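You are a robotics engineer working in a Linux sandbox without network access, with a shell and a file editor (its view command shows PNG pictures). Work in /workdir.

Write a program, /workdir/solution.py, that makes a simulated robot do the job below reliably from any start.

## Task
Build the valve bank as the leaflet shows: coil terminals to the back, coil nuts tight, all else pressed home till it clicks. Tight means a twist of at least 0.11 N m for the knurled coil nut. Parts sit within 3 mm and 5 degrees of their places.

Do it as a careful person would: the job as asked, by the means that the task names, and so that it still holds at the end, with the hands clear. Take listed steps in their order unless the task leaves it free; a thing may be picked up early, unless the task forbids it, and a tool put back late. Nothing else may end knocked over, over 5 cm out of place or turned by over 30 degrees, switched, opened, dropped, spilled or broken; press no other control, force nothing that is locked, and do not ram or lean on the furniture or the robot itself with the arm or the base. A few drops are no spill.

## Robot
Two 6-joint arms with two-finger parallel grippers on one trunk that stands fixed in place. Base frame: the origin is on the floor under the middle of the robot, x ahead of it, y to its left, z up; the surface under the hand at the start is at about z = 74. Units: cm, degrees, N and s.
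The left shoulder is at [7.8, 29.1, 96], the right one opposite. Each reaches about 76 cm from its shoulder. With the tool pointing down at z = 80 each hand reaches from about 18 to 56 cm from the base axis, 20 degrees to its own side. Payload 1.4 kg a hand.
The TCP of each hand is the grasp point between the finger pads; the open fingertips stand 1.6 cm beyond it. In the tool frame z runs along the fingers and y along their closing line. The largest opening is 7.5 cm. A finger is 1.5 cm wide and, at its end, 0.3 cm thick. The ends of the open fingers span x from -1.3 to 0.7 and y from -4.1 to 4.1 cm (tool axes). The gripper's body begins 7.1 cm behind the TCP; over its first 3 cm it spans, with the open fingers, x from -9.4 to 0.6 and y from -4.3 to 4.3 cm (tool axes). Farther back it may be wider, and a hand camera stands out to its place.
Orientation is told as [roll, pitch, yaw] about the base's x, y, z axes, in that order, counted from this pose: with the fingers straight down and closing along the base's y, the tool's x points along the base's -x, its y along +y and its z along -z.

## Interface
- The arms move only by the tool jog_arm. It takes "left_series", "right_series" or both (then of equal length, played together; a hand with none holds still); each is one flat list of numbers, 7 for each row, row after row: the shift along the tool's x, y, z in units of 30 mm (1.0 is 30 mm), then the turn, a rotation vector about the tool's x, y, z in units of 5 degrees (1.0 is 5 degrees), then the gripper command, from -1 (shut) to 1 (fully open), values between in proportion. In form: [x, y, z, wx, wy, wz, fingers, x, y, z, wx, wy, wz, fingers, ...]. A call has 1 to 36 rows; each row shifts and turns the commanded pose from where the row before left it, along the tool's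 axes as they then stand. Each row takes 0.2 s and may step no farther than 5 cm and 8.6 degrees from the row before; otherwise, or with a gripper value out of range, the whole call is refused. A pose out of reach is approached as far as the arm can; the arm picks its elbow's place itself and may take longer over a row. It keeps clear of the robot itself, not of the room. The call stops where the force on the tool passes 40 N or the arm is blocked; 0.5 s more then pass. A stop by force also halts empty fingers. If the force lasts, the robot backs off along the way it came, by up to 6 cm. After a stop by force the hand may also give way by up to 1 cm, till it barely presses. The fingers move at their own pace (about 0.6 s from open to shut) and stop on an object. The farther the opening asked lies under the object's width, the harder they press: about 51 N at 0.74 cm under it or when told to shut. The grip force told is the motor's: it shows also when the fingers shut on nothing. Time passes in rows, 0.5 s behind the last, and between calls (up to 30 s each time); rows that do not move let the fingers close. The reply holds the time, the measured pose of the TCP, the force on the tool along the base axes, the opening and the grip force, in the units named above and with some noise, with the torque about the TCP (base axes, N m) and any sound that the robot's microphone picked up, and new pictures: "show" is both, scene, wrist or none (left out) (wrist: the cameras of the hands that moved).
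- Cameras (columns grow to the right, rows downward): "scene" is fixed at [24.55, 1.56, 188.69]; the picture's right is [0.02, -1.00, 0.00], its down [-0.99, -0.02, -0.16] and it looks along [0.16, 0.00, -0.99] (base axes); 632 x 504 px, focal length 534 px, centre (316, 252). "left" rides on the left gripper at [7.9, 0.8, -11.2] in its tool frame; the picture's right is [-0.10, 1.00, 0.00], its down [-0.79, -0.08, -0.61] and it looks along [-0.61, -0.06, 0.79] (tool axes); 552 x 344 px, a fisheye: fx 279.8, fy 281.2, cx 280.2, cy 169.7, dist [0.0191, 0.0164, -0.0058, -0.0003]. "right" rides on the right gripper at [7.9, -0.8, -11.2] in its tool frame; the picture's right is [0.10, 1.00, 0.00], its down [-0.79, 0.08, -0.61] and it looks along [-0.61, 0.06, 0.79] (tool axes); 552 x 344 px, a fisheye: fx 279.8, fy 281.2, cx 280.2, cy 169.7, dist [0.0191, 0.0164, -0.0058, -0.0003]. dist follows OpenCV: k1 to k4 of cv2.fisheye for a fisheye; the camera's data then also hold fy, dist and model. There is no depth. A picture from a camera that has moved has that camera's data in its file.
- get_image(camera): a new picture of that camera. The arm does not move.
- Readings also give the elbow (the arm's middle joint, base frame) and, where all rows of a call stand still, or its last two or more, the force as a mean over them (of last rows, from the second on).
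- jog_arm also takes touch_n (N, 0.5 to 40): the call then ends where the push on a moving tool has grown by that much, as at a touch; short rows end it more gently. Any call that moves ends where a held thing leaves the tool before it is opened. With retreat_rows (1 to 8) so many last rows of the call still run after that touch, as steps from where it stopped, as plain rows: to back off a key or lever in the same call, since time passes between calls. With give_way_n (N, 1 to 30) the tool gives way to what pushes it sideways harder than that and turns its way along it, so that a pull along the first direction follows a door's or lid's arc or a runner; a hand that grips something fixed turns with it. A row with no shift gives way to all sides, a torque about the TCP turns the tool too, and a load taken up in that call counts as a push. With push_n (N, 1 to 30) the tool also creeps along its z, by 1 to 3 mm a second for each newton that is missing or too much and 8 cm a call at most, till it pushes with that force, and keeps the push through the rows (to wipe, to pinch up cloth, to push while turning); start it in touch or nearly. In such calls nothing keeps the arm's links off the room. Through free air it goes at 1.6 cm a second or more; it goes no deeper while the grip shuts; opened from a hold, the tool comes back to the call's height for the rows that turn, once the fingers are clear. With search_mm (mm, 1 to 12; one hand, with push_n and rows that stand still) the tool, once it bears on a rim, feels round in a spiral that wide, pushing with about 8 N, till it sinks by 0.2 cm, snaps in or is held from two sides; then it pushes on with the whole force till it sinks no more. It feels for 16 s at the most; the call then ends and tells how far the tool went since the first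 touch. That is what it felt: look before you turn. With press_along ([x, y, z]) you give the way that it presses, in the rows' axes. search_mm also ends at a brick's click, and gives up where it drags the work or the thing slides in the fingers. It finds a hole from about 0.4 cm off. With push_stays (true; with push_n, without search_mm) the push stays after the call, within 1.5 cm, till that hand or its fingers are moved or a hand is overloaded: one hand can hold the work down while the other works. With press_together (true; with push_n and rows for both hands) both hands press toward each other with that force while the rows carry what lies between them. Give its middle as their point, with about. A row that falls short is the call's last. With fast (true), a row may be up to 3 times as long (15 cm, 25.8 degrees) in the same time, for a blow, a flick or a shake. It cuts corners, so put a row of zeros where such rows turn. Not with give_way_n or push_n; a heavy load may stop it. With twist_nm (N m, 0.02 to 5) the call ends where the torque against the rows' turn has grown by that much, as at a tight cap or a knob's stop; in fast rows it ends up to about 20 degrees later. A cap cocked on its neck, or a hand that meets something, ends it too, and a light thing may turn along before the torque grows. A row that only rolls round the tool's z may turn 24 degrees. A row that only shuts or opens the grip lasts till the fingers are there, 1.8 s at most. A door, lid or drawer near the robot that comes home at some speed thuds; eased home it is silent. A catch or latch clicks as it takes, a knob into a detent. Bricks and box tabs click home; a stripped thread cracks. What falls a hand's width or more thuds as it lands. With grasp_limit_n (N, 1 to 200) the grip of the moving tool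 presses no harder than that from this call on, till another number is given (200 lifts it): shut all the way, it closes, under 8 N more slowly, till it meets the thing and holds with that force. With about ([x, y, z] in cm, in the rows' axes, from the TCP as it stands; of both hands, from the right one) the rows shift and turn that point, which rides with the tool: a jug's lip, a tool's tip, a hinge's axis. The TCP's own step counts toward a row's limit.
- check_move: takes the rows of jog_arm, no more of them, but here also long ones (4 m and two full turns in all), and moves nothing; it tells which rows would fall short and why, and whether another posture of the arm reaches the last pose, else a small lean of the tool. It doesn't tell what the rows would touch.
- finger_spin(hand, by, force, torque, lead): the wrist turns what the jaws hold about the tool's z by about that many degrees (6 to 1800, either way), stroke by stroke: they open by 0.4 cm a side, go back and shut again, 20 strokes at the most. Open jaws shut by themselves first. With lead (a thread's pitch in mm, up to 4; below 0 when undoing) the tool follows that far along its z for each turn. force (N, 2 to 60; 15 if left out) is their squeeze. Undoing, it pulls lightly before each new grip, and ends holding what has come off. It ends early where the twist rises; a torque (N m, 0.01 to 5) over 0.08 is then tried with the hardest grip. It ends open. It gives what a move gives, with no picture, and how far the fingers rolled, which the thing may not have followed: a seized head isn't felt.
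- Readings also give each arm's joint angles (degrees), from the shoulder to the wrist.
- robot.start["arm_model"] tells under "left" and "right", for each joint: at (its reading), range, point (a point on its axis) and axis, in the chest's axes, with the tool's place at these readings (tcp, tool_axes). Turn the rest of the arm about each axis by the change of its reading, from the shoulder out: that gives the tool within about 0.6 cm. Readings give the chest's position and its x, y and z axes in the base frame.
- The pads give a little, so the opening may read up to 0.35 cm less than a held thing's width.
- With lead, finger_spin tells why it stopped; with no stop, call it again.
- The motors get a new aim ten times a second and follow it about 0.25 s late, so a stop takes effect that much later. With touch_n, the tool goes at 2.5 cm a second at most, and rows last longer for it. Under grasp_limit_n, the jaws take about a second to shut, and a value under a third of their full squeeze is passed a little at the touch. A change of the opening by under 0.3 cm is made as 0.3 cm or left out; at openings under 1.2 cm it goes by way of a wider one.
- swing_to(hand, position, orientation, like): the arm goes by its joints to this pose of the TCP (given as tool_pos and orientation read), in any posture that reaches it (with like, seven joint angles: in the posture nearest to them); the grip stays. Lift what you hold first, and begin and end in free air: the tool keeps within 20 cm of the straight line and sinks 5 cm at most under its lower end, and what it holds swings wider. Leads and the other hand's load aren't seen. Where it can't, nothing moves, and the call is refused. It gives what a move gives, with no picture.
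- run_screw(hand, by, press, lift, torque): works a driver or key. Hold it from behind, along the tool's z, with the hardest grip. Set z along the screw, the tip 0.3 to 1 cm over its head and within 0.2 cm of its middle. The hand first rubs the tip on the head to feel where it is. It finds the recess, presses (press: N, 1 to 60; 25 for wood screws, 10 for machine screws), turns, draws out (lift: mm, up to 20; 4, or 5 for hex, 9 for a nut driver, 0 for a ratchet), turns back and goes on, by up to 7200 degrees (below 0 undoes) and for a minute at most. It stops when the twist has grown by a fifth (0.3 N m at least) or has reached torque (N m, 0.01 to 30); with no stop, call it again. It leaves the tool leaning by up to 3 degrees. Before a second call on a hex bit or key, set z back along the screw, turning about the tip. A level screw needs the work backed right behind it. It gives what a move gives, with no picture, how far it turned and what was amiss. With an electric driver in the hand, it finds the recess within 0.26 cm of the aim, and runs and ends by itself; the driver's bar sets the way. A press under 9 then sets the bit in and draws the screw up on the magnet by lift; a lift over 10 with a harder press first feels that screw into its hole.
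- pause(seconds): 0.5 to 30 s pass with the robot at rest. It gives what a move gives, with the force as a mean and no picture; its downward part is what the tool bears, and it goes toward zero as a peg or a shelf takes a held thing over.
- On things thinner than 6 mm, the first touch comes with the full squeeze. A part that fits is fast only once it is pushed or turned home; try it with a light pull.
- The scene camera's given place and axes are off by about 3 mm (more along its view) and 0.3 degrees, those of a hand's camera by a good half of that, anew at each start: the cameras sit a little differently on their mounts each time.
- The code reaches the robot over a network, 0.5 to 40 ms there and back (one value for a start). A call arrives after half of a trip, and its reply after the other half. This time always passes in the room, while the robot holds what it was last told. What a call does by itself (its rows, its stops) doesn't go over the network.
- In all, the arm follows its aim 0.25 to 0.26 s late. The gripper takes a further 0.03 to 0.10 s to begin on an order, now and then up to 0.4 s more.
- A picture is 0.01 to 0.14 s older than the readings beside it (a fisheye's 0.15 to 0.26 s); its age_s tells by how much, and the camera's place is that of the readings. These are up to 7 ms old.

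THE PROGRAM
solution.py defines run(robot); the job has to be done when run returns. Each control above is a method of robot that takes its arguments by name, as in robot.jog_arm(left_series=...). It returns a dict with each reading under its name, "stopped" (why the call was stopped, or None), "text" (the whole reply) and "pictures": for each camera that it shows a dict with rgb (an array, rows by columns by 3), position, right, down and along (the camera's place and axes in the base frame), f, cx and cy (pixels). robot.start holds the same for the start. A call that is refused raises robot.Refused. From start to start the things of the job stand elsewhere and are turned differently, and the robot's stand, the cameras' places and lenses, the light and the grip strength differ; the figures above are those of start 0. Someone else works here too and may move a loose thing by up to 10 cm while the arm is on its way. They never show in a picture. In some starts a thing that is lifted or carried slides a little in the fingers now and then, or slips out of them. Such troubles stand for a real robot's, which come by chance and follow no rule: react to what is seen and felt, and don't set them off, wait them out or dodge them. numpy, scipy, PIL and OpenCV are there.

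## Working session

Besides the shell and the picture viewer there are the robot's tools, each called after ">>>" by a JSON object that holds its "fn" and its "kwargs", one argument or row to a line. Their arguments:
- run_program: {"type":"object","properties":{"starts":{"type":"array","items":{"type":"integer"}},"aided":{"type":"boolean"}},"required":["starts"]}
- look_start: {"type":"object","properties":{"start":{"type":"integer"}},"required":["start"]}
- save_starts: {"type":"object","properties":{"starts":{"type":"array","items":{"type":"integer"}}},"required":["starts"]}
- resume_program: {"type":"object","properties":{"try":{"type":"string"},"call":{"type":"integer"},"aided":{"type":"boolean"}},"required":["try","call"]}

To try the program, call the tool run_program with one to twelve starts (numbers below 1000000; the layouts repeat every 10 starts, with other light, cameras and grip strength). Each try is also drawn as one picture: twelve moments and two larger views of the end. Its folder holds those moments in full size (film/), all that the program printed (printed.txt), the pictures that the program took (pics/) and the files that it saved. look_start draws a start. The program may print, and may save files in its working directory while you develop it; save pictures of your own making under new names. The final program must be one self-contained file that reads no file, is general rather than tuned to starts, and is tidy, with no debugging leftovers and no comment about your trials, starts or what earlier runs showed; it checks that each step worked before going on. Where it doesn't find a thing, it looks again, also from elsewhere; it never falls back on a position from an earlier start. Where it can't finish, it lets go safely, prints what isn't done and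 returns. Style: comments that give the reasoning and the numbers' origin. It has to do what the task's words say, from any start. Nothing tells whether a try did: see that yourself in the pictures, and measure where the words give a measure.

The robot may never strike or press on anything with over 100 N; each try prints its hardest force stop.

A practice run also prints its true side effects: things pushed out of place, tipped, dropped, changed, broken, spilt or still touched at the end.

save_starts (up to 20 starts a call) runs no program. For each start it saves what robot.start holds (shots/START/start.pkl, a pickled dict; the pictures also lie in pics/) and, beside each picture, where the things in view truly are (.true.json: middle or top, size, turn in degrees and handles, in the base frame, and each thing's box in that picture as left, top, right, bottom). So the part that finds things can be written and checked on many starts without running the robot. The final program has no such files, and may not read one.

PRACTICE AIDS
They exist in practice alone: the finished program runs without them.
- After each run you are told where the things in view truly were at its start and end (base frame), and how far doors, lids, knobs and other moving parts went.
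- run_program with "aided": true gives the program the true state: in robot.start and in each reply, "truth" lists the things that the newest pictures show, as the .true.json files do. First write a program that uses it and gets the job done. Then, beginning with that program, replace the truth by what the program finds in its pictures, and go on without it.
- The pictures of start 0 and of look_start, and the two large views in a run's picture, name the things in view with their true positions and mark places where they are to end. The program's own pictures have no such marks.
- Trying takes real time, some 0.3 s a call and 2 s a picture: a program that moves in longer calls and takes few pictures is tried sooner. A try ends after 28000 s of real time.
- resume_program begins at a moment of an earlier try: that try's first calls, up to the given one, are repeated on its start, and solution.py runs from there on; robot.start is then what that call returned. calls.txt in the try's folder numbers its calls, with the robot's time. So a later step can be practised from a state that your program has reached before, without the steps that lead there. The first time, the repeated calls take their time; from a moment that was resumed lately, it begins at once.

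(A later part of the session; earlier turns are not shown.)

```bash
cd /workdir; cat src/f_room.py src/g_plan.py
```

```text
# ---------------------------------------------------------------- the bench
CELL, CORNER, CELLS = 0.2, np.array([-10.0, -110.0]), (550, 1000)      # the height map's grid


def cells(points):
    index = np.clip((points[..., :2] - CORNER) / CELL + 0.5, 0, np.array(CELLS) - 1).astype(int)
    return index[..., 0], index[..., 1]


def height_map(things):
    """The top of the bench and of these things, cell by cell."""
    out = np.full(CELLS, TABLE, np.float32)
    for thing in things:
        rim = cells(carry(thing.pose, thing.kind.solid.points))
        i, j = np.mgrid[rim[0].min():rim[0].max() + 1, rim[1].min():rim[1].max() + 1].reshape(2, -1)
        eyes = np.column_stack([CORNER[0] + i * CELL, CORNER[1] + j * CELL, np.full(len(i), 150.0)])
        drop = thing.kind.solid.cast(carry(inverse(thing.pose), eyes), np.tile(-thing.pose[2, :3], (len(i), 1)))[0]
        out[i, j] = np.maximum(out[i, j], 150 - drop)
    return out


def widened(heights, margin):
    size = 2 * int(round(margin / CELL)) + 1
    return cv2.dilate(heights, cv2.getStructuringElement(cv2.MORPH_ELLIPSE, (size, size)))


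class Thing:
    """Something on the bench, with its best known pose."""

    def __init__(self, kind, place):
        self.kind, self.pose = kind, place

    @property
    def middle(self):
        return carry(self.pose, self.kind.solid.middle)


def shapes(things):
    return [(thing.kind.solid, thing.pose) for thing in things]


class Bench:
    """What lies where. The manifold, as the scene camera first shows it, fixes the frame for both arms."""

    def __init__(self, picture):
        # The bench is 80 by 120 cm, with the manifold near its middle and square to it.
        finder = Finder(picture, [], lambda p: (np.abs(p[..., 0] - 54) < 36) & (np.abs(p[..., 1] + 8) < 50))
        _, match, place = finder.search(MANIFOLD, (50, -8), 20, yaws=np.arange(-15, 16, 3))
        for _ in range(2):
            fit = Fit(picture, [(MANIFOLD.solid, place)], [], place[:3, 3], spread(1, 1, 0.01, 0.01, 0.01, 3), reach=8)
            place = fit.motion @ place
        if match < 1 or fit.share < 0.5:
            raise Snag("the manifold is not in sight")
        self.manifold = Thing(MANIFOLD, place)
        self.fixed, self.built, self.loose, self.mirages = [self.manifold], [], [], []
        self.floor = height_map(self.fixed)

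    def covers(self, points):
        return (np.abs(points[..., 0] - 54) < 36) & (np.abs(points[..., 1] - self.manifold.pose[1, 3]) < 59)

    def things(self, *but):
        return [thing for thing in self.fixed + self.built + self.loose if thing not in but]

    def free_spots(self, thing, count):
        """Well spread spots near the robot, and well inside the bench, where a part can be set down with the most room."""
        free = ndimage.distance_transform_edt(height_map(self.things(thing)) < TABLE + 0.1) * CELL - thing.kind.solid.radius
        across = np.arange(-45, 46.0) + self.manifold.pose[1, 3]
        spots = np.stack(np.meshgrid(np.arange(28, 45.0), across, [TABLE]), axis=-1).reshape(-1, 3)
        room, out = free[cells(spots)], []
        merit = np.where(room > 0.8, np.minimum(room, 5) - np.abs(spots - [36, 0, 0]) @ [0.05, 0.03, 0], -np.inf)
        while len(out) < count and merit.max() > -np.inf:
            out.append(spots[merit.argmax()])
            merit[norm(spots - out[-1]) < 7] = -np.inf
        return np.array(out)

    def search(self, finder, kind, spot, reach, rests=None):
        """As Finder.search, on the bench and on whatever else near the spot could bear a part."""
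        found = []
        for level in np.unique(self.floor[cells(lattice(spot, 1.5, 1.5))].round(1)) if kind is not RACK else [TABLE]:
            score, match, place = finder.search(kind, spot, reach, rests, level=level)
            borne = kind is RACK or abs(self.floor[cells(carry(place, kind.solid.middle))] - level) < 0.2
            found.append((score * (1 if borne else 0.6), match, place))
        return max(found, key=lambda f: f[0])

    def find(self, finder, kind, count, centre, reach):
        """Adds up to so many things of a kind that a picture shows within reach of a spot."""
        spots = finder.seeds(kind, centre, reach)[:5 * count + 2]
        found = [self.search(finder, kind, spot, 1 + kind.solid.radius / 3) for spot in spots]
        for _, match, place in sorted(found, key=lambda f: -f[0]):
            thing = Thing(kind, place)
            taken = [t for t in self.things() + self.mirages if t.kind is kind]
            if count and match > 0.35 and all(norm(t.middle - thing.middle) > 1.7 for t in taken):
                log('   found',kind.name,thing.middle,round(match,2),np.argmax(-kind.downs@place[2,:3])) #DEBUG
                slack = spread(0.3, 0.3, 0.01, 0.01, 0.01, 4)
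                thing.pose = Fit(finder.picture, shapes([thing]), finder.known, thing.middle, slack, 4, 1.5).motion @ place
                (self.fixed if kind is RACK else self.loose).append(thing)
                count -= 1

    def survey(self, picture, wanted):
        """Finds the leaflet, the rack and the wanted kinds anew, big ones first so that they explain their pixels."""
        centre = self.manifold.pose[:3, 3]
        finder = Finder(picture, shapes([self.manifold] + self.built), self.covers)
        leaflet = finder.search(LEAFLET, centre + [28, 0, 0], 16, yaws=np.arange(-12, 13, 3))[2]
        self.fixed, self.loose = [self.manifold, Thing(LEAFLET, leaflet), Thing(PLATFORM, np.eye(4))], []
        for kind in [RACK] + sorted(dict.fromkeys(wanted), key=lambda k: -k.bulk):
            finder.known = shapes(self.things())
            self.floor = height_map([t for t in self.fixed + self.built if t.kind in (MANIFOLD, RACK, PLATE, *VALVES)])
            self.find(finder, kind, max(wanted.count(kind), 1), centre + [4, 0, 0], 60)

# ---------------------------------------------------------------- grips
# Spots on a finger's inner face (tool x, z) that may meet a part, and a price for lying near the edge.
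PADS = [(0.2, 1.25, 2.5), (-0.1, 1.1, 1.2), (-0.37, 1.14, 1.5), (-0.35, 0.9, 1.2), (-0.15, 0.6, 0.4), (-0.5, 0.1, 0.0)]
ROUND = np.arange(0.0, 360, 15)


class Grips:
    """The ways to hold a kind of part, as poses of the tool in the part's frame.

    Each family is a closing axis, a width, the points to grip, a price, and whether the part can be fitted so held.
    """

    def __init__(self, *families):
        rows = []
        for axis, width, points, price, fits in families:
            across = unit(np.cross(axis, EZ if abs(axis[2]) < 0.5 else EY))
            for sign, point, (x, z, edge) in itertools.product((1, -1), points, PADS):
                frame = pose(np.column_stack([across, sign * axis, np.cross(across, sign * axis)]), point)
                rows += [(tool, point, width, price + edge, fits) for tool in frame @ spin(EY, np.arange(0.0, 360, 10)) @ shift(-x, 0, -z)]
        self.tools, self.points, self.widths, self.prices, self.fits = map(np.array, zip(*rows))


def stem_grips(width, heights, length):
    return Grips((EY, width, [(0, 0, z) for z in heights], 0, True), (EZ, length, [(0, 0, length / 2)], 7, False))


VALVE_GRIPS = Grips((EY, 2.2, [(-0.2, 0, 1.8)], 0, True), (EY, 2.2, [(-2.4, 0, 2.0), (2.4, 0, 2.0)], 5, False),
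                    (EZ, BODY, [(-1.3, 0, 1.4)], 0, False), (EZ, BODY, [(-2.7, y, 1.4) for y in both(0.3)], 4, False),
                    (EX, 0.78, [(TUBE, 0, 4.3), (TUBE, 0, 5.0)], 1, False),
                    *[(axis, 0.78, [(TUBE, 0, 4.6)], 5, False) for axis in unit(np.array([(1, 1, 0), (1, -1, 0)]))])
GRIPS = {PLATE: Grips((EY, 2.2, [(0, 0, 1.1)], 0, True), (EY, 2.2, [(-2.4, 0, 1.1), (2.4, 0, 1.1)], 5, False),
                      (EZ, 1.78, [(x, 0, 0.9) for x in (-2.4, 0, 2.4)], 2, False)),
         COIL_KIND: Grips((EY, 2.14, [(0, 0, 1.6)], 0, True), (EZ, 2.52, [(0, 0, 1.3)], 2, False)),
         NUT_KIND: Grips((EY, 2.05, [(0, 0, 0.65), (0, 0, 0.85)], 0, True), (EZ, NUT, [(0, 0, 0.6)], 2, False)),
         STOPPER: stem_grips(1.27, [2.05], 2.8), SILENCER: stem_grips(1.78, [3.1], 5.04),
         NIPPLE: stem_grips(1.74, [2.45], 5.02), GAUGE: Grips((EY, 3.9, [(0, 0, 3.25)], 0, True)),
         **dict.fromkeys(VALVES, VALVE_GRIPS)}


def hand_points():
    """Points round the fingers' rims (x, z, thickness), and on the gripper's body, its motor and the camera."""
    corners = np.array([(0.63, -5.1, 2.3), (0.63, -1.1, 0.67), (0.58, 1.6, 0.3), (-0.8, 1.6, 0.3),
                        (-2.52, -1.1, 0.67), (-4.87, -5.1, 2.3)])
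    rim = np.vstack([np.linspace(a, b, int(norm(b - a) / 0.65) + 1, endpoint=False) for a, b in zip(corners, corners[1:])])

    def block(*spans):
        grid = np.stack(np.meshgrid(*[np.linspace(a, b, int((b - a) / 2.3) + 2) for a, b in spans]), axis=-1).reshape(-1, 3)
        return grid[np.isclose(grid[:, :, None], spans).any(axis=(1, 2))]

    camera = carry(shift(7.9, 0, -11.2) @ spin(EY, -37.7), block(both(1.15), both(2.4), (-2.4, 0.7)))
    return rim, np.vstack([block((-9.4, 0.8), both(4.6), (-10, -7.0)), block((-6, 0.6), both(4.3), (-7.0, -5.1)),
                           block((-8.6, -0.2), both(4.2), (-21, -12)), block((2, 6.5), both(1.5), (-13, -11)), camera])


FINGER_RIM, HAND_BODY = hand_points()
WRIST_MOTOR = carry(spin(EZ, ROUND[::3]), [(3.0, 0, 9.0)])[:, 0]      # its end, in the fifth joint's frame


def finger_points(tools, widths, gaps, swept=True):
    """Points of both fingers, opened by a gap a side; if swept, also where they pass as they shut."""
    x, z, thick = FINGER_RIM.T
    gaps = np.broadcast_to(gaps, widths.shape)[:, None]
    inner = 0 * thick + (0.1 if swept else gaps) + 0 * gaps
    y = widths[:, None] / 2 + np.hstack([inner, (inner + gaps + thick) / 2, gaps + thick])
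    y = np.hstack([y, -y])
    return carry(tools, np.stack([np.tile(x, 6) + 0 * y, y, np.tile(z, 6) + 0 * y], axis=-1))


def lowest_tip(tools):
    """Height of the fingers' lowest corner, for level closing lines."""
    return carry(tools, [(0.58, 0, 1.6), (-0.8, 0, 1.6)])[..., 2].min(axis=-1)


def headroom(heights, points):
    return (points[..., 2] - heights[cells(points)]).min(axis=-1)


class Space:
    """Prices for tool poses among some things; the hand comes and goes vertically, so a height map serves.

    lift is how far above each pose the arm has to reach as well.
    """

    def __init__(self, things, support, lift=0.0):
        heights, self.lift = height_map(things), shift(0, 0, lift)
        # What is no higher than the part's support may be touched; the rest needs a margin from above too.
        self.near = [(widened(heights + 0.6 * m * (heights > support + 0.1), m), price) for m, price in ((0.2, 0), (0.4, 3), (0.8, 1))]
        self.far = [(widened(heights, m) + 0.8 * m, price) for m, price in ((0.8, 0), (1.4, 3), (2.4, 0.7))]

    def price(self, arm, tools, widths, gaps):
        q = arm.joints_for(np.array([tools, self.lift @ tools]))
        room, elbow = arm.room(q).min(axis=0), q[..., 2].min(axis=0)
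        # Best are a slight lean toward the camera, which then sees the part well, and joints far from their ends.
        lean = np.degrees(np.arcsin(np.clip(-tools[:, 2, 0], -1, 1)))
        out = np.maximum(1 - room / 15, 0) ** 2 * 4 + ((lean - 10) / 30) ** 2
        # A nearly straight elbow magnifies the friction in the force reading, and under 40 degrees leaves less than 1 cm.
        out = np.where((room > 1) & (elbow > 28), out + np.maximum(60 - elbow, 0) ** 2 / 220 + 0.7 * np.maximum(40 - elbow, 0), np.inf)
        live = np.flatnonzero(out < np.inf)
        for some in np.array_split(live, len(live) // 3000 + 1) if len(live) else []:
            body = np.hstack([carry(tools[some], HAND_BODY), carry(arm.frames(q[0, some])[4], WRIST_MOTOR)])
            for maps, points in ((self.near, finger_points(tools[some], widths[some], gaps[some])), (self.far, body)):
                where = cells(points)
                for heights, price in maps:
                    out[some] += np.where((points[..., 2] < heights[where]).any(axis=1), price or np.inf, 0)
        return out


def underside(kind, place):
    return carry(place, kind.solid.points)[:, 2].min()


@functools.lru_cache(None)
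def usable(kind, up):
    """The grips that come from above, close about level and miss the part, when this way of its frame is up.

    Each comes with a price, which is high if the fingers pass within 0.8 cm over the part.
    """
    grips, up, out = GRIPS[kind], unit(np.array(up, float)), []
    slant = np.abs(grips.tools[:, :3, 1] @ up)
    for g in np.flatnonzero((grips.tools[:, :3, 2] @ up < -0.3) & (slant < (0.3 if kind.round else 0.1))):
        points = np.vstack([finger_points(grips.tools[[g]], grips.widths[[g]], 0.25, False)[0], carry(grips.tools[g], HAND_BODY)])
        points = points[norm(np.cross(points - kind.solid.middle, up)) < kind.solid.radius]
        air = kind.solid.cast(points + 30 * up, np.tile(-up, (len(points), 1)))[0].min() - 30 if len(points) else np.inf
        if air > 0.3:
            out.append((g, 8 * (air < 0.8)))
    return out


class Options:
    """Every way for either arm to hold a part at any of some poses, with its price.

    skews lean the hand a little more, and tilt and turn it off the part's faces; the shutting fingers then right the part.
    """

    def __init__(self, arms, space, kind, places, gaps=(0.7,), skews=((0, 0, 0),)):
        grips, low, rows = GRIPS[kind], underside(kind, places[0]), []
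        pairs = [(k, *way) for k, place in enumerate(places) for way in usable(kind, tuple(place[2, :3].round(2)))]
        k, g, tight = np.array(pairs, int).reshape(-1, 3).T
        square, centre = places[k] @ grips.tools[g], carry(places[k], grips.points[g, None])[:, 0]
        for lean, tilt, yaw in skews:
            about = pose(turn(tilt * unit(np.cross(square[:, :3, 1], EZ)) + yaw * EZ) @ turn(-lean * square[:, :3, 1]), centre)
            tools = about @ shift(-centre) @ square
            some = np.flatnonzero(lowest_tip(tools) > low - 0.02)
            for (a, arm), gap_ in itertools.product(enumerate(arms), gaps):
                wide = np.full(len(some), gap_ + 0.02 * (abs(tilt) + abs(yaw)))
                price = space.price(arm, tools[some], grips.widths[g[some]], wide)
                price += 3 * (gap_ < 0.5) + 0.25 * (abs(tilt) + abs(yaw)) + 8 * np.abs(square[some, 2, 1]) + tight[some]
                rows += [(a, k[i], g[i], w, p, tools[i], bool(tilt or yaw)) for i, w, p in zip(some, wide, price) if p < np.inf]
        columns = list(zip(*rows)) or [()] * 7
        self.arm, self.place, self.grip = [np.array(c, int) for c in columns[:3]]
        self.gap, self.price, self.tool, self.skewed = [np.array(c) for c in columns[3:]]
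        self.places, self.size = places, (len(arms), len(grips.tools))

    def by_grip(self, extra=0.0):
        """The lowest price for each arm and grip."""
        out = np.full(self.size, np.inf)
        np.minimum.at(out, (self.arm, self.grip), self.price + extra)
        return out

    def best(self, arm, grip, extra=0.0):
        return np.argmin(np.where((self.arm == arm) & (self.grip == grip), self.price + extra, np.inf))


def alike(kind, place):
    """The poses that a round part cannot be told apart in."""
    return place @ spin(EZ, ROUND if kind.round else ROUND[:1])


def swept(prices, count):
    """The worst price met from each of the ROUND places on through so many more, clockwise."""
    return np.max([np.roll(prices, k, axis=-1) for k in range(count + 1)], axis=0)


def pick_options(arms, others, thing, skewed=False):
    skews = list(itertools.product((0, 5), (0, 13, -13), (0, 18, -18))) if skewed else [(0, 0, 0)]
    space = Space(others, underside(thing.kind, thing.pose))
    return Options(arms, space, thing.kind, alike(thing.kind, thing.pose), (0.7, 0.35), skews)


def pick_price(arms, others, thing):
    picks = pick_options(arms, others, thing)
    return (picks.price + GRIPS[thing.kind].prices[picks.grip]).min(initial=np.inf)


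class Plan:
    """The cheapest chain of grips from the bench to a part's seat, setting it down on the way where need be."""

    STEP = 14.0         # the price of one more setting down and picking up

    def __init__(self, bench, arms, thing, step):
        self.bench, self.arms, self.thing = bench, arms, thing
        self.others, self.grips = bench.things(thing), GRIPS[thing.kind]
        seats = alike(thing.kind, step.start)
        ends = Options(arms, Space(self.others, step.support, step.lift), thing.kind, seats, (0.6, 0.35))
        table = np.full(ends.size + (len(seats),), np.inf)
        # Fingertips that reach nearly down to the seat would take the push off the part.
        low = 8 * np.maximum(step.support + 0.5 - lowest_tip(ends.tool.reshape(-1, 4, 4)), 0)
        np.minimum.at(table, (ends.arm, ends.grip, ends.place), ends.price + low)
        self.finish = swept(table, step.run).min(axis=-1) + np.where(self.grips.fits, 0, np.inf)
        self.stops, self.onward, self.put = None, None, np.full(self.finish.shape, np.inf)

    def add_stops(self):
        """Prices setting the part down, at any free spot, yaw and way up, by what it then takes to finish."""
        kind, now = self.thing.kind, self.thing.pose
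        rest = np.argmax(-kind.downs @ now[2, :3])
        rests = sorted({0, rest}) if rest < kind.usual else range(len(kind.rests))
        places, states, risks = [], [], []
        for spot, k in itertools.product(self.bench.free_spots(self.thing, 10 if len(rests) < 3 else 5), rests):
            same = kind.round and abs(kind.rests[k][2, 2]) > 0.99
            states += list(len(places) + np.arange(len(ROUND)) * (not same))
            places += list(shift(spot) @ spin(EZ, ROUND) @ kind.rests[k])
            risks += [0.04 * norm(spot - now[:3, 3]) + 8 * (k >= kind.usual)] * len(ROUND)
        stops = self.stops = Options(self.arms, Space(self.others, TABLE), kind, np.array(places))
        state, risk = np.array(states)[stops.place], np.array(risks)[stops.place]
        for _ in range(4):
            value = np.full(len(places), np.inf)
            rest_of_way = np.minimum(self.finish, self.put)[stops.arm, stops.grip]
            np.minimum.at(value, state, stops.price + self.grips.prices[stops.grip] + rest_of_way)
            self.onward = value[state] + risk + self.STEP
            self.put = stops.by_grip(self.onward)

    def choose(self, favour, aside, limit):
        """How to pick the part up where it lies now: the options, the best one's index, and whether it goes home.

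        With aside it is to be set down in any case. Gives None where no hand can take it for the limit's price.
        """
        for stage in range(aside, 3):
            if stage == 1 and self.stops is None:
                self.add_stops()
            if stage != 1 or aside:
                picks = pick_options(self.arms, self.others, self.thing, skewed=stage == 2)
            if not len(picks.price):
                continue
            home = np.where(picks.skewed | aside, np.inf, self.finish[picks.arm, picks.grip])
            total = picks.price + self.grips.prices[picks.grip] + np.minimum(home, self.put[picks.arm, picks.grip])
            total[picks.price > limit] = np.inf
            best = np.argmin(total + favour(picks))
            if total[best] < self.STEP + 2 if stage == 0 else picks.price[best] < 9 and total[best] < np.inf:
                break
        if not len(picks.price) or total[best] == np.inf:
            return None
        self.total=total[best] #DEBUG
        return picks, best, home[best] <= self.put[picks.arm[best], picks.grip[best]]
```

```bash
cd /workdir; sed -n 1,240p src/h_hand.py
```

```text
# ---------------------------------------------------------------- the hands
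LOOSE = spread(0.3, 0.3, 0.02, 0.2, 0.2, 6)             # how far a part at rest may be from where it is thought
SEATED = spread(0.05, 0.05, 0.04, 1.0, 0.5, 0.7)
EXACT = spread(0.01, 0.01, 0.01, 0.03, 0.03, 0.03)
FINGERTIP = np.array([0.2, 0, 1.6])
PITCH = 0.125                                           # cm that a nut sinks in a turn, as the pictures show


def resting(kind, place, level):
    """The pose at rest on this level that is nearest to a measured one."""
    down = -place[2, :3]
    if kind.round:
        place = place @ spin(EZ, np.degrees(np.arctan2(down[1], down[0])))
    rest = kind.rests[np.argmax(-kind.downs @ place[2, :3])]
    twist = place[:3, :3] @ rest[:3, :3].T
    yaw = np.degrees(np.arctan2(twist[1, 0] - twist[0, 1], twist[0, 0] + twist[1, 1]))
    return shift(*carry(place, kind.solid.middle)[:2], level) @ spin(EZ, yaw) @ rest


def tip_poses(spot, roll=0):
    """Tool poses, by lean and ROUND yaw, whose fingertips reach down to a spot."""
    tools = spin(EZ, ROUND) @ DOWN @ spin(EY, -np.arange(-20.0, 61 if roll else 51, 5))[:, None] @ spin(EZ, roll) @ shift(-FINGERTIP)
    tools[..., :3, 3] += spot - np.multiply.outer(lowest_tip(tools), EZ)
    return tools


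class Hand(Arm):
    """An arm that knows the bench and what it holds."""

    def __init__(self, robot, side):
        super().__init__(robot, side)
        self.bench, self.thing, self.calibrated = None, None, False
        self.held, self.pinch, self.clarity = None, None, 0.0       # the part's pose and gripped point in the tool

    def own_shapes(self):
        """What of the hand and its load can hide things from its camera."""
        load = [(self.thing.kind.solid, self.tool @ self.held)] if self.thing else []
        return [(finger_shape(self.width), self.tool), (RAIL, self.tool)] + load

    def check_load(self):
        if self.thing and self.width < 0.3:
            self.thing = None
            raise Snag("the part slipped out of the fingers")

    def prices(self, space, tools, width, gap_):
        """Space.price for any array of tool poses."""
        flat = tools.reshape(-1, 4, 4)
        return space.price(self, flat, np.full(len(flat), width), np.full(len(flat), gap_)).reshape(tools.shape[:-2])

    # -- going about

    def route(self, goal, opening, margin):
        """Joint postures up from here, and over and down to a goal posture, as low over the bench as is safe."""
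        things = self.bench.things(self.thing) if self.bench else []
        # Whatever someone else may have moved is no higher than a standing valve.
        heights = np.maximum(widened(height_map(things), margin + 0.4) + margin, TABLE + TIP + 0.5)
        points = np.vstack([HAND_BODY, *finger_points(np.eye(4), np.array([self.width, opening or self.width]), 0.0)]
                           + ([carry(self.held, self.thing.kind.solid.points[::5]) + [0, 0, 1]] if self.thing else []))

        def above(q):
            tool = self.true_pose(q)
            ups = shift(np.outer(np.arange(0, 0.99 - min(headroom(heights, carry(tool, points)), 0)), EZ)) @ tool
            column = self.joints_for(ups)[1:]
            return np.vstack([q, column[np.cumprod(self.room(column) > -2).astype(bool)]])

        up, down = above(self.q), above(goal)[::-1]
        over = np.linspace(up[-1], down[0], int(np.abs(down[0] - up[-1]).max() / 4) + 2)
        # Where the straight way in the joints is too low, the shoulder lifts the whole arm over it.
        lifts = np.arange(0, 70, 1.5)
        low = headroom(heights, carry(self.true_pose(over[:, None] - lifts[:, None] * np.eye(6)[1]), points)) < -0.3
        need = (low * (lifts + 1.5)).max(axis=1)
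        over[:, 1] -= np.minimum(np.maximum.accumulate(need), np.maximum.accumulate(need[::-1])[::-1])
        return np.vstack([up[2::2], over[:1]]), np.vstack([over[1:], down[1::2], goal])

    def travel(self, goal, opening=None, margin=1.6):
        """Goes to a tool pose or posture. Friction alone can trip the force stop, so a stop is tried again."""
        goal = goal if goal.ndim == 1 else self.joints_for(goal)
        if self.room(goal) < -5:
            raise Snag("out of reach")
        for tries in range(3):
            up, onward = self.route(goal, opening, margin + tries)
            self.follow(up, 2.0 / (1 + tries))
            if not self.halted:
                self.follow(onward, 3.5 / (1 + tries), grip=None if opening is None else opening / 3.75 - 1)
            self.check_load()
            if not self.halted:
                return
        raise Snag("the arm was stopped on its way")

    def rise(self, height):
        self.follow(self.line(self.raised(self.true_pose(self.q), height)), 1.5 if height > 0 else 0.8, rest=2 * (height < 0))

    def park(self):
        goal = PARK * [self.outward, 1, 1, 1, 1, 1]
        if np.abs(self.q - goal).max() > 6:
            self.travel(goal, margin=3.0)

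    def view(self, centre, height, yaw, lean):
        """A picture of a spot from above, turned by yaw from the way that the arm reaches out."""
        facing = np.degrees(np.arctan2(*(centre - self.base)[1::-1]))
        tool = shift(centre + height * EZ) @ spin(EZ, facing + yaw) @ shift(-8, 0, 0) @ DOWN @ spin(EY, -lean)
        nearer = shift(np.outer(np.arange(25.0), unit((self.base - centre) * [1, 1, 0]))) @ tool
        self.travel(nearer[np.argmax(self.room(self.solve(nearer)) > 8)], 7.5, 3.0)
        return self.look()

    def calibrate(self):
        """Looks at its own fingers and at the manifold from three sides, which fixes most of the arm's unknowns."""
        for height, yaw, lean in ((14, 0, 10), (12, 45, 25), (12, -45, 20)):
            picture = self.view(self.bench.manifold.pose[:3, 3] + [0, 8 * self.outward, 0], height, yaw, lean)
            self.observe(picture, self.own_shapes()[:1], self.own_shapes()[1:], self.tool[:3, 3], 9 * EXACT, carried=True)
            self.calibrated |= self.see_bank(picture)
        if not self.calibrated:
            raise Snag("the hand camera does not find the manifold")

    # -- looking

    def others(self, *but):
        return shapes(self.bench.things(self.thing, *but)) + self.own_shapes()

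    def see_bank(self, picture):
        manifold = self.bench.manifold
        # The fit turns about the piece of the manifold that is nearest to the hand.
        centre = carry(manifold.pose, [0, np.clip(carry(inverse(manifold.pose), self.tool[:3, 3])[1], -15, 15), DECK])
        return self.observe(picture, shapes([manifold]), self.others(manifold), centre, EXACT, least=0.45) is not None

    def see_seat(self, picture, step):
        """The motion from where a step's seat should be to where the picture shows it, or None."""
        seen, hosts = self.see_bank(picture), [host.thing for host in step.hosts]
        fit = hosts and self.observe(picture, shapes(hosts), self.others(*hosts), hosts[0].pose[:3, 3], SEATED)
        return fit.motion if fit else np.eye(4) if seen else None

    def see_fitted(self, picture, step):
        """How far a part lies off its seat (cm and degrees), or None if it is not there."""
        motion = self.see_seat(picture, step)
        if motion is None:
            return None
        best = 0.38, None
        for high in np.arange(0, min(step.depth, 1.3) + 0.1, 0.4):
            place = motion @ shift(0, 0, high) @ step.seat
            fit = Fit(picture, [(step.kind.solid, place)], self.others(step.thing), place[:3, 3], spread(0.07, 0.07, 0.2, 2, 2, 3), 4, 2)
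            if fit.share > best[0] and fit.count > 20:
                best = fit.share, gap(motion @ step.seat if step.hosts else step.seat, fit.motion @ place)
                log('      fitted',step.name,high,fit.share,fit.count,best[1]); self.fits.append(fit) #DEBUG
        return best[1]

    def see_loose(self, picture, thing, reach):
        """Finds a part anew within reach of where it was; tells whether it is there."""
        kind, others = thing.kind, self.others(thing)
        level, starts = underside(kind, thing.pose), [(thing.pose, np.zeros(3), 0.45 if reach else 0.33)]
        if reach:
            _, match, place = Finder(picture, others, self.bench.covers).search(kind, thing.middle, reach, level=level)
            guess = (carry(place, kind.solid.middle) - thing.middle) * [1, 1, 0]
            log('      find',kind.name,round(match,2),guess,np.argmax(-kind.downs@place[2,:3])) #DEBUG
            # A part that lies about where it was thought serves as a landmark for the arm.
            found = (shift(-guess) @ place, guess, 0.38) if norm(guess) < 1.2 else (place, guess * 1e-6, 0.38)
            # Seen from low down, colours may mislead; then the outline is sought where the part was.
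            starts = [found] + starts if match > 0.2 else starts
        for place, guess, least in starts:
            fit = self.observe(picture, [(kind.solid, place)], others, carry(place, kind.solid.middle), LOOSE, guess, least=least)
            if fit is not None:
                thing.pose = resting(kind, fit.motion @ place, level)
                return True
        return False

    def see_held(self, picture, slack, slides=(0.0, 0.6, 1.2, 1.8, -0.5)):
        """Measures how the part lies in the fingers, also if it has slid or swung; slack is in the bench's axes."""
        self.check_load()
        solid, place, centre = self.thing.kind.solid, self.tool @ self.held, carry(self.tool, self.pinch)
        others = self.others()[:-1]
        # The pads leave it free only to slide along them and to turn about the closing line.
        pads = np.linalg.inv(spread(9, 0.04, 9, 0.5, 20, 0.5 if self.width > 1 else 5, axes=self.tool))
        down, best = unit(np.cross(self.tool[:3, 1], np.cross(self.tool[:3, 1], EZ))), (0.0, None, 0.0)
        for swing, slide in itertools.product((0, 12, -12, 25, -25), slides):
            start = pose(turn(swing * self.tool[:3, 1]), centre + slide * down) @ shift(-centre) @ place
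            doubt = slack + (spread(0.15, 0.15, 0.3, 4, 4, 4) if swing or slide else 0)
            fit = Fit(picture, [(solid, start)], others, centre, np.linalg.inv(np.linalg.inv(doubt) + pads), 8, 2)
            # A change has to match clearly better than no change.
            merit = fit.share * fit.count / (fit.count + 20) - 0.08 * bool(swing or slide) - 0.005 * abs(swing)
            if merit > best[0]:
                best = merit, fit.motion @ start, fit.share
                log('      held',swing,slide,round(fit.share,2),fit.count,gap(place,best[1])); self.fits.append(fit) #DEBUG
            if best[2] > 0.85 * self.clarity:
                break
        if best[2] > 0.3:
            self.held, self.clarity = inverse(self.tool) @ best[1], max(best[2], 0.5)
        return best[2] > 0.3

    # -- picking up and setting down

    def grasp(self, thing, tool, point, width, gap_):
        """From above the part: goes down round a point of it, looks once more, shuts, and measures the hold."""
        level, offset = underside(thing.kind, thing.pose), inverse(thing.pose) @ tool
        pinch, before = carry(inverse(tool), point), thing.middle
        self.follow(self.line(self.raised(tool, 3.0)), 2.0, grip=min((width + 2 * gap_) / 3.75 - 1, 1))
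        if not self.see_loose(self.look(), thing, 0):
            raise Snag("the part is not where it was")
        goal = shift(thing.middle - before) @ tool
        self.poise(self.raised(goal, 3.0), pinch, 0, 0.6, 0.3 * gap_ + 0.05, 3)
        self.rise(goal[2, 3] + 0.5 - self.tool[2, 3])
        # Where the fingertips come close to the bench, they go on till they touch it, which tells the height best.
        air = finger_points(goal, np.array([width]), gap_, False)[..., 2].min() - level
        touched = air < 0.3
        self.poise(goal, pinch, *((0.5, 0.45) if touched else (0, 0.2)), 0.14, 3)
        if touched:
            self.lower(self.tool[2, 3] - goal[2, 3] + air + 0.8, pinch)
            self.relax()
        low = finger_points(self.tool, np.array([self.width]), 0.0, False)[..., 2].min()
        log('      touch',touched,air,low-level) #DEBUG
        miss = gap(goal, self.tool)
        if miss[2] > 0.6 or norm(miss[:2]) > 0.7:
            log('    landed',miss) #DEBUG
            raise Snag("a finger has landed on something")
        self.shut()
        log('    grasp',thing.kind.name,'width',self.width,width,self.reply[self.side+'_finger_force'],gap(self.tool,goal)) #DEBUG
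        if not width - 0.5 < self.width < width + 0.45:
            self.open(max(self.width, width) + 2 * gap_)
            raise Snag("the fingers missed the part")
        held = inverse(shift(0, 0, level - low if touched and low - level < 0.5 else 0) @ self.tool) @ thing.pose
        # Shutting squares the part to the pads and centres it between them.
        centre, closing = carry(held @ inverse(thing.pose), point + thing.middle - before), (held @ offset)[:3, 1]
        self.thing, self.pinch, self.clarity = thing, centre * [1, 0, 1], 0.5
        self.held = pose(turn(np.degrees(np.cross(closing, EY))), self.pinch) @ shift(-centre) @ held
        self.see_held(self.look(), spread(0.3, 0.3, 0.04 if touched else 0.15, 1.5, 1.5, 5), [0.0])

    def let_go(self, gap_):
        self.relax()
        self.open(self.width + 0.1 + 2 * gap_)
        self.thing = None

    def set_down(self, place, tool, gap_):
        """Puts the part on a place, with the hand about at this tool pose."""
        thing = self.thing
        if thing.kind.round:
            roll = inverse(place) @ tool @ self.held
            place = place @ spin(EZ, np.degrees(np.arctan2(roll[1, 0] - roll[0, 1], roll[0, 0] + roll[1, 1])))
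        self.travel(self.raised(place @ inverse(self.held), 2.5))
        self.see_held(self.look(), spread(0.08, 0.08, 0.3, 3, 3, 3))
        goal = place @ inverse(self.held)
```

```bash
cd /workdir; sed -n 241,470p src/h_hand.py
```

```text
        self.poise(goal, self.pinch, 0.8, 0.6, 0.4, 4)
        self.lower(self.tool[2, 3] - goal[2, 3] + 1.0, self.pinch)
        self.check_load()
        thing.pose = resting(thing.kind, self.tool @ self.held, TABLE)
        self.let_go(gap_)

    def put_away(self):
        """Sets the part down at a free spot, however it lies in the fingers."""
        kind, others = self.thing.kind, self.bench.things(self.thing)
        rests = np.vstack([alike(kind, rest) for rest in kind.rests])
        spots = shift(self.bench.free_spots(self.thing, 6))
        places = spots[:, None, None] @ spin(EZ, ROUND)[:, None] @ rests
        tools = places @ inverse(self.held)
        # Fingertips that stand out below the part leave it a little way to fall.
        fall = np.maximum(TABLE + 0.1 + np.abs(tools[..., 2, 1]) * (self.width / 2 + 1) - lowest_tip(tools), 0)
        tools[..., 2, 3] += fall
        prices = self.prices(Space(others, TABLE), tools, self.width, 0.7) + 10 * fall + 20 * np.abs(tools[..., 2, 1])
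        prices += 8 * (np.arange(len(rests)) >= len(rests) * kind.usual / len(kind.rests))
        best = np.unravel_index(prices.argmin(), prices.shape)
        self.set_down(shift(0, 0, fall[best]) @ places[best], tools[best], 0.7)

    def drag_pose(self, thing, way):
        """The price and pose for dragging a part by its top, just past the middle; rolled sideways, the hand reaches farthest."""
        heights = height_map([thing])
        cell = np.unravel_index(ndimage.gaussian_filter(heights, 1.2 / CELL).argmax(), CELLS)
        spot = np.r_[CORNER + CELL * np.array(cell), heights[cell] + 0.35] - 0.6 * unit(way)
        tools, space = np.vstack([tip_poses(spot, roll) for roll in (0, 90, -90)]), Space(self.bench.things(thing), spot[2])
        prices = np.max([self.prices(space, shift(share * way) @ tools, 0.0, 0.0) for share in (0, 0.5, 1)], axis=0)
        return prices.min(), tools.reshape(-1, 4, 4)[prices.argmin()]

    def drag(self, thing, way):
        """Slides a part over the bench under the shut fingertips, which grip it better than the bench does."""
        for reach in (2.0, 0):
            goal, before = self.drag_pose(thing, way)[1], thing.middle
            self.travel(self.raised(goal, 3.5), 5.0)
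            if not self.see_loose(self.look(), thing, reach):
                raise Snag("the part is not where it was")
        goal = shift(thing.middle - before) @ goal
        self.shut()
        self.poise(goal, FINGERTIP, 0.6, 0.5, 0.15, 20)
        self.lower(self.tool[2, 3] - goal[2, 3] + 1.3, FINGERTIP)
        log('    drag',way,gap(goal,self.tool),self.reply[self.side+'_ft_force']) #DEBUG
        self.follow(self.line(shift(way) @ self.true_pose(self.q)), 0.6, push=3, rest=2)
        log('    dragged',gap(goal,self.tool),self.reply[self.side+'_ft_force']) #DEBUG
        self.relax()
        self.rise(3.0)

    # -- fitting

    def way_in(self, space, step):
        """The pose, and the gap to open by, at which the part as it is really held is best put on its seat."""
        seats, best = alike(step.kind, step.start), (np.inf, None, None)
        tools = seats @ inverse(self.held)
        # If the fingertips land up to 0.4 cm before the part is home, a push on its top does the rest.
        tools = shift(np.outer(np.clip(step.support + 0.1 - lowest_tip(tools), 0, 0.4), EZ)) @ tools
        for gap_, extra_price in ((0.6, 0), (0.35, 3), (0.15, 8)):
            prices = self.prices(space, tools, self.width, gap_) + extra_price
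            prices = np.minimum(swept(prices, step.run), prices + 20)
            if prices.min() < best[0]:
                best = prices.min(), seats[prices.argmin()], gap_
        if best[0] == np.inf:
            raise Snag("the part sits askew in the fingers")
        return best[1:]

    def offer(self, step, beyond):
        """Lines the part up just above its seat, or so many cm beyond it as the camera looks, and lowers it.

        Gives the seat as last seen and the gap to open by.
        """
        space = Space(self.bench.things(self.thing), step.support, step.lift)
        start, gap_ = self.way_in(space, step)
        entry = shift(0, 0, step.lift)
        hover = self.over(entry @ start @ inverse(self.held), self.held[:3, 3], 2.3)
        if norm(gap(self.tool, hover)[:3]) > 2.5 or norm(gap(self.tool, hover)[3:]) > 10:
            self.travel(hover)
        motion, sure = np.eye(4), False
        for k in range(6):
            picture, before = self.look(), self.held
            seen = self.see_seat(picture, step)
            motion = motion if seen is None else seen
            sure = self.see_held(picture, spread(0.05, 0.05, 0.3, 2, 2, 2)) and (sure or seen is not None)
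            if norm(gap(before, self.held) / [1, 1, 1, 15, 15, 15]) > 0.35:
                gap_ = self.way_in(space, step)[1]
            aside = shift(beyond * unit((start[:3, 3] - picture.pose[:3, 3]) * [1, 1, 0]))
            goal, tip = aside @ entry @ motion @ start @ inverse(self.held), self.held[:3, 3]
            if not self.poise(goal, tip, 0.65, 0.35, 0.07 if k < 2 else 0.1, 10 if step.kind.round else 0.8) and (sure or k):
                break
        if not sure:
            raise Snag("the part or its seat is not in sight")
        log('    entry',k,gap(entry@motion@start,self.tool@self.held)) #DEBUG
        self.lower(self.tool[2, 3] - goal[2, 3] + 1.2, tip)
        self.check_load()
        return motion @ step.seat, gap_

    def arc(self, axis, tool, angles):
        """Joint postures that swing a tool pose round a vertical axis, as far as the arm can follow."""
        path = self.joints_for(shift(axis) @ spin(EZ, angles) @ shift(-axis) @ tool)
        return path[np.cumprod(self.room(path) > -1).astype(bool)]

    def twist(self, axis, angle, **options):
        """Turns what it grips clockwise, by the angle at most; tells how far it got."""
        before, path = self.tool, self.arc(axis, self.tool, np.linspace(0, -angle, int(angle / 7) + 2)[1:])
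        if len(path):
            self.follow(path, **options)
        return -gap(before, self.tool)[5]

    def catch(self, step, seat):
        """Starts a nut on its thread, which takes it within a quarter turn; a light pull then tells whether it has."""
        tip = self.held[:3, 3]
        self.press(tip, (3, 5))
        self.twist(seat[:3, 3], 100, push=4, rest=2)
        self.relax()
        before = self.tool[2, 3]
        self.send(self.paced([self.pressing(-3, tip)]), rest=1)
        log('      pull',self.tool[2,3]-before,gap(seat,self.tool@self.held),self.reply[self.side+'_ft_force']) #DEBUG
        return self.tool[2, 3] - before < 0.45

    def enter(self, step, seat):
        """Presses a part into its seat, feeling round for it if need be; tells whether it is in."""
        tip = self.held[:3, 3]

        def inside():
            self.check_load()
            return self.clicked() or carry(self.tool, tip)[2] - seat[2, 3] < 0.5 * step.depth + 0.25

        self.press(tip, (4, 8))
        if not inside():
            self.send([], rest=6, push_n=8, search_mm=4, press_along=(-self.tool[2, :3]).tolist())
            log('      search',carry(self.tool,tip)-seat[:3,3],self.reply['time']) #DEBUG
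        if inside() or step.depth == PIN:
            self.press(tip, (8, 12) if step.kind is COIL_KIND else (12, 16, 20, 24))
        return inside()

    def insert(self, step):
        """Puts the held part on its seat, lets go and draws back; tells whether it clicked."""
        thing, kind, self.heard = self.thing, step.kind, ""
        # One camera tells distance worst, to some 1.5 mm, so further tries are made nearer and farther.
        for beyond in (0, -0.14, 0.14, -0.28, 0.28):
            seat, gap_ = self.offer(step, beyond)
            home = self.catch(step, seat) if kind is NUT_KIND else self.enter(step, seat)
            say('    pressed',step.name,home,self.clicked(),gap(seat, self.tool @ self.held)) #DEBUG
            if home:
                break
            self.relax()
            self.rise(2.0)
        else:
            raise Snag("the part does not find its seat")
        self.let_go(gap_)
        thing.pose, step.thing = step.seat, thing
        self.bench.loose.remove(thing)
        self.bench.built.append(thing)
        self.rise(np.clip(carry(step.start, kind.solid.middle * 2)[2] + 0.8 - lowest_tip(self.tool), 2.0, 3.5))
        return self.clicked()

    def tap_pose(self, step):
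        """The price and pose for pushing a part home with the shut fingertips."""
        top = (-0.2, 0, BODY) if step.kind in VALVES else (-1.15 * (step.kind is COIL_KIND), 0, 2 * step.kind.solid.middle[2])
        spot = carry(step.seat, top)
        tools = tip_poses(spot + 0.1 * EZ)
        prices = self.prices(Space(self.bench.things(), spot[2]), tools, 0.0, 0.0)
        return prices.min(), tools.reshape(-1, 4, 4)[prices.argmin()]

    def tap(self, step):
        """Pushes a part that stands proud home; tells whether it clicked."""
        goal, self.heard = self.tap_pose(step)[1], ""
        self.travel(self.over(goal, FINGERTIP, 3.5), 2.5)
        motion = self.see_seat(self.look(), step)
        goal = shift(0, 0, min(step.depth, 1.0)) @ (goal if motion is None else motion @ goal)
        self.shut()
        self.poise(goal, FINGERTIP, 0.7, 0.5, 0.1, 10)
        self.lower(self.tool[2, 3] - goal[2, 3] + 1.5, FINGERTIP)
        self.press(FINGERTIP, (5, 10, 15, 20, 24, 30))
        self.relax()
        self.rise(3.0)
        self.open(4.5)
        return self.clicked()

    def stroke_pose(self, step):
        """The price, starting pose and angle of the best stroke that turns a nut."""
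        # The fingertips stay 0.35 cm above the coil, which leaves them 0.85 cm of the nut.
        tools = tip_poses(step.seat[:3, 3] + 0.35 * EZ)
        prices = self.prices(Space(self.bench.things(step.thing), step.support), tools, 2.05, 0.9)
        prices = np.array([swept(prices, count) + 60 / count for count in range(2, 12)])
        count, lean, yaw = np.unravel_index(prices.argmin(), prices.shape)
        return prices.min(), tools[lean, yaw], 15.0 * (count + 2)

    def tighten(self, step, high):
        """Runs a nut down stroke by stroke and pulls it tight.

        Even a few N against the tube lever its valve over. So each grip is lined up with care and kept light,
        until the nut is nearly down; from then on a stroke ends at a twist well above the 0.11 N m asked.
        """
        _, start, span = self.stroke_pose(step)
        say('    stroke',_,span,np.degrees(np.arcsin(-start[2,0])),np.degrees(np.arctan2(-start[0,1],start[1,1]))) #DEBUG
        self.travel(self.over(start, FINGERTIP, 2.0), 3.8)
        motion, misses, stops = np.eye(4), 0, 0
        for _ in range(int(3600 / span) + 6):
            step.thing.pose = shift(0, 0, high) @ step.seat
            seen = self.see_seat(self.look(), step)
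            motion = motion if seen is None else seen
            axis = carry(motion, step.seat[:3, 3])
            goal = shift(axis - step.seat[:3, 3] + max(high - 0.25, 0) * EZ) @ start
            self.poise(shift(0, 0, 0.08) @ goal, FINGERTIP, 0, 0.2, 0.16, 10)
            turned, last, self.heard = 0.0, high < 0.02, ""
            e0=gap(goal,self.tool) #DEBUG
            if -0.2 < self.tool[2, 3] - goal[2, 3] < 0.4 and norm(gap(self.tool, goal)[:2]) < 0.5:
                self.shut(200 if last else 12)
            if 1.7 < self.width < 2.2:
                w0=self.width #DEBUG
                turned = self.twist(axis, span, push=1.5, **({"twist_nm": 0.25} if last else {}))
                stops = stops + 1 if "torque" in self.halted and (turned < 15 or not stops) else int("torque" in self.halted)
                high = max(high - turned / 360 * PITCH * (self.width > 1.7), 0)
            misses = misses + 1 if self.width < 1.7 or self.width > 2.2 else 0
            log('    stroke',round(high,2),e0[:3],'turned',turned,'z',self.tool[2,3]-goal[2,3],self.width,stops,self.heard,[x[1:] for x in truths(self.reply,axis,2) if 'nut' in x[0]]) #DEBUG
            self.relax()
            self.open(3.8)
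            if stops >= 2 or misses >= 3 or "pop" in self.heard:
                break
            # The open fingers go back a little higher, so that they clear the coil.
            back = np.linspace(-turned, 0, int(abs(turned) / 7) + 2)
            self.follow(self.arc(axis, self.over(goal, FINGERTIP, 0.6), back))
        step.thing.pose = step.seat
        self.rise(2.0)
        if stops < 2:
            raise Snag("the nut does not come tight")
```

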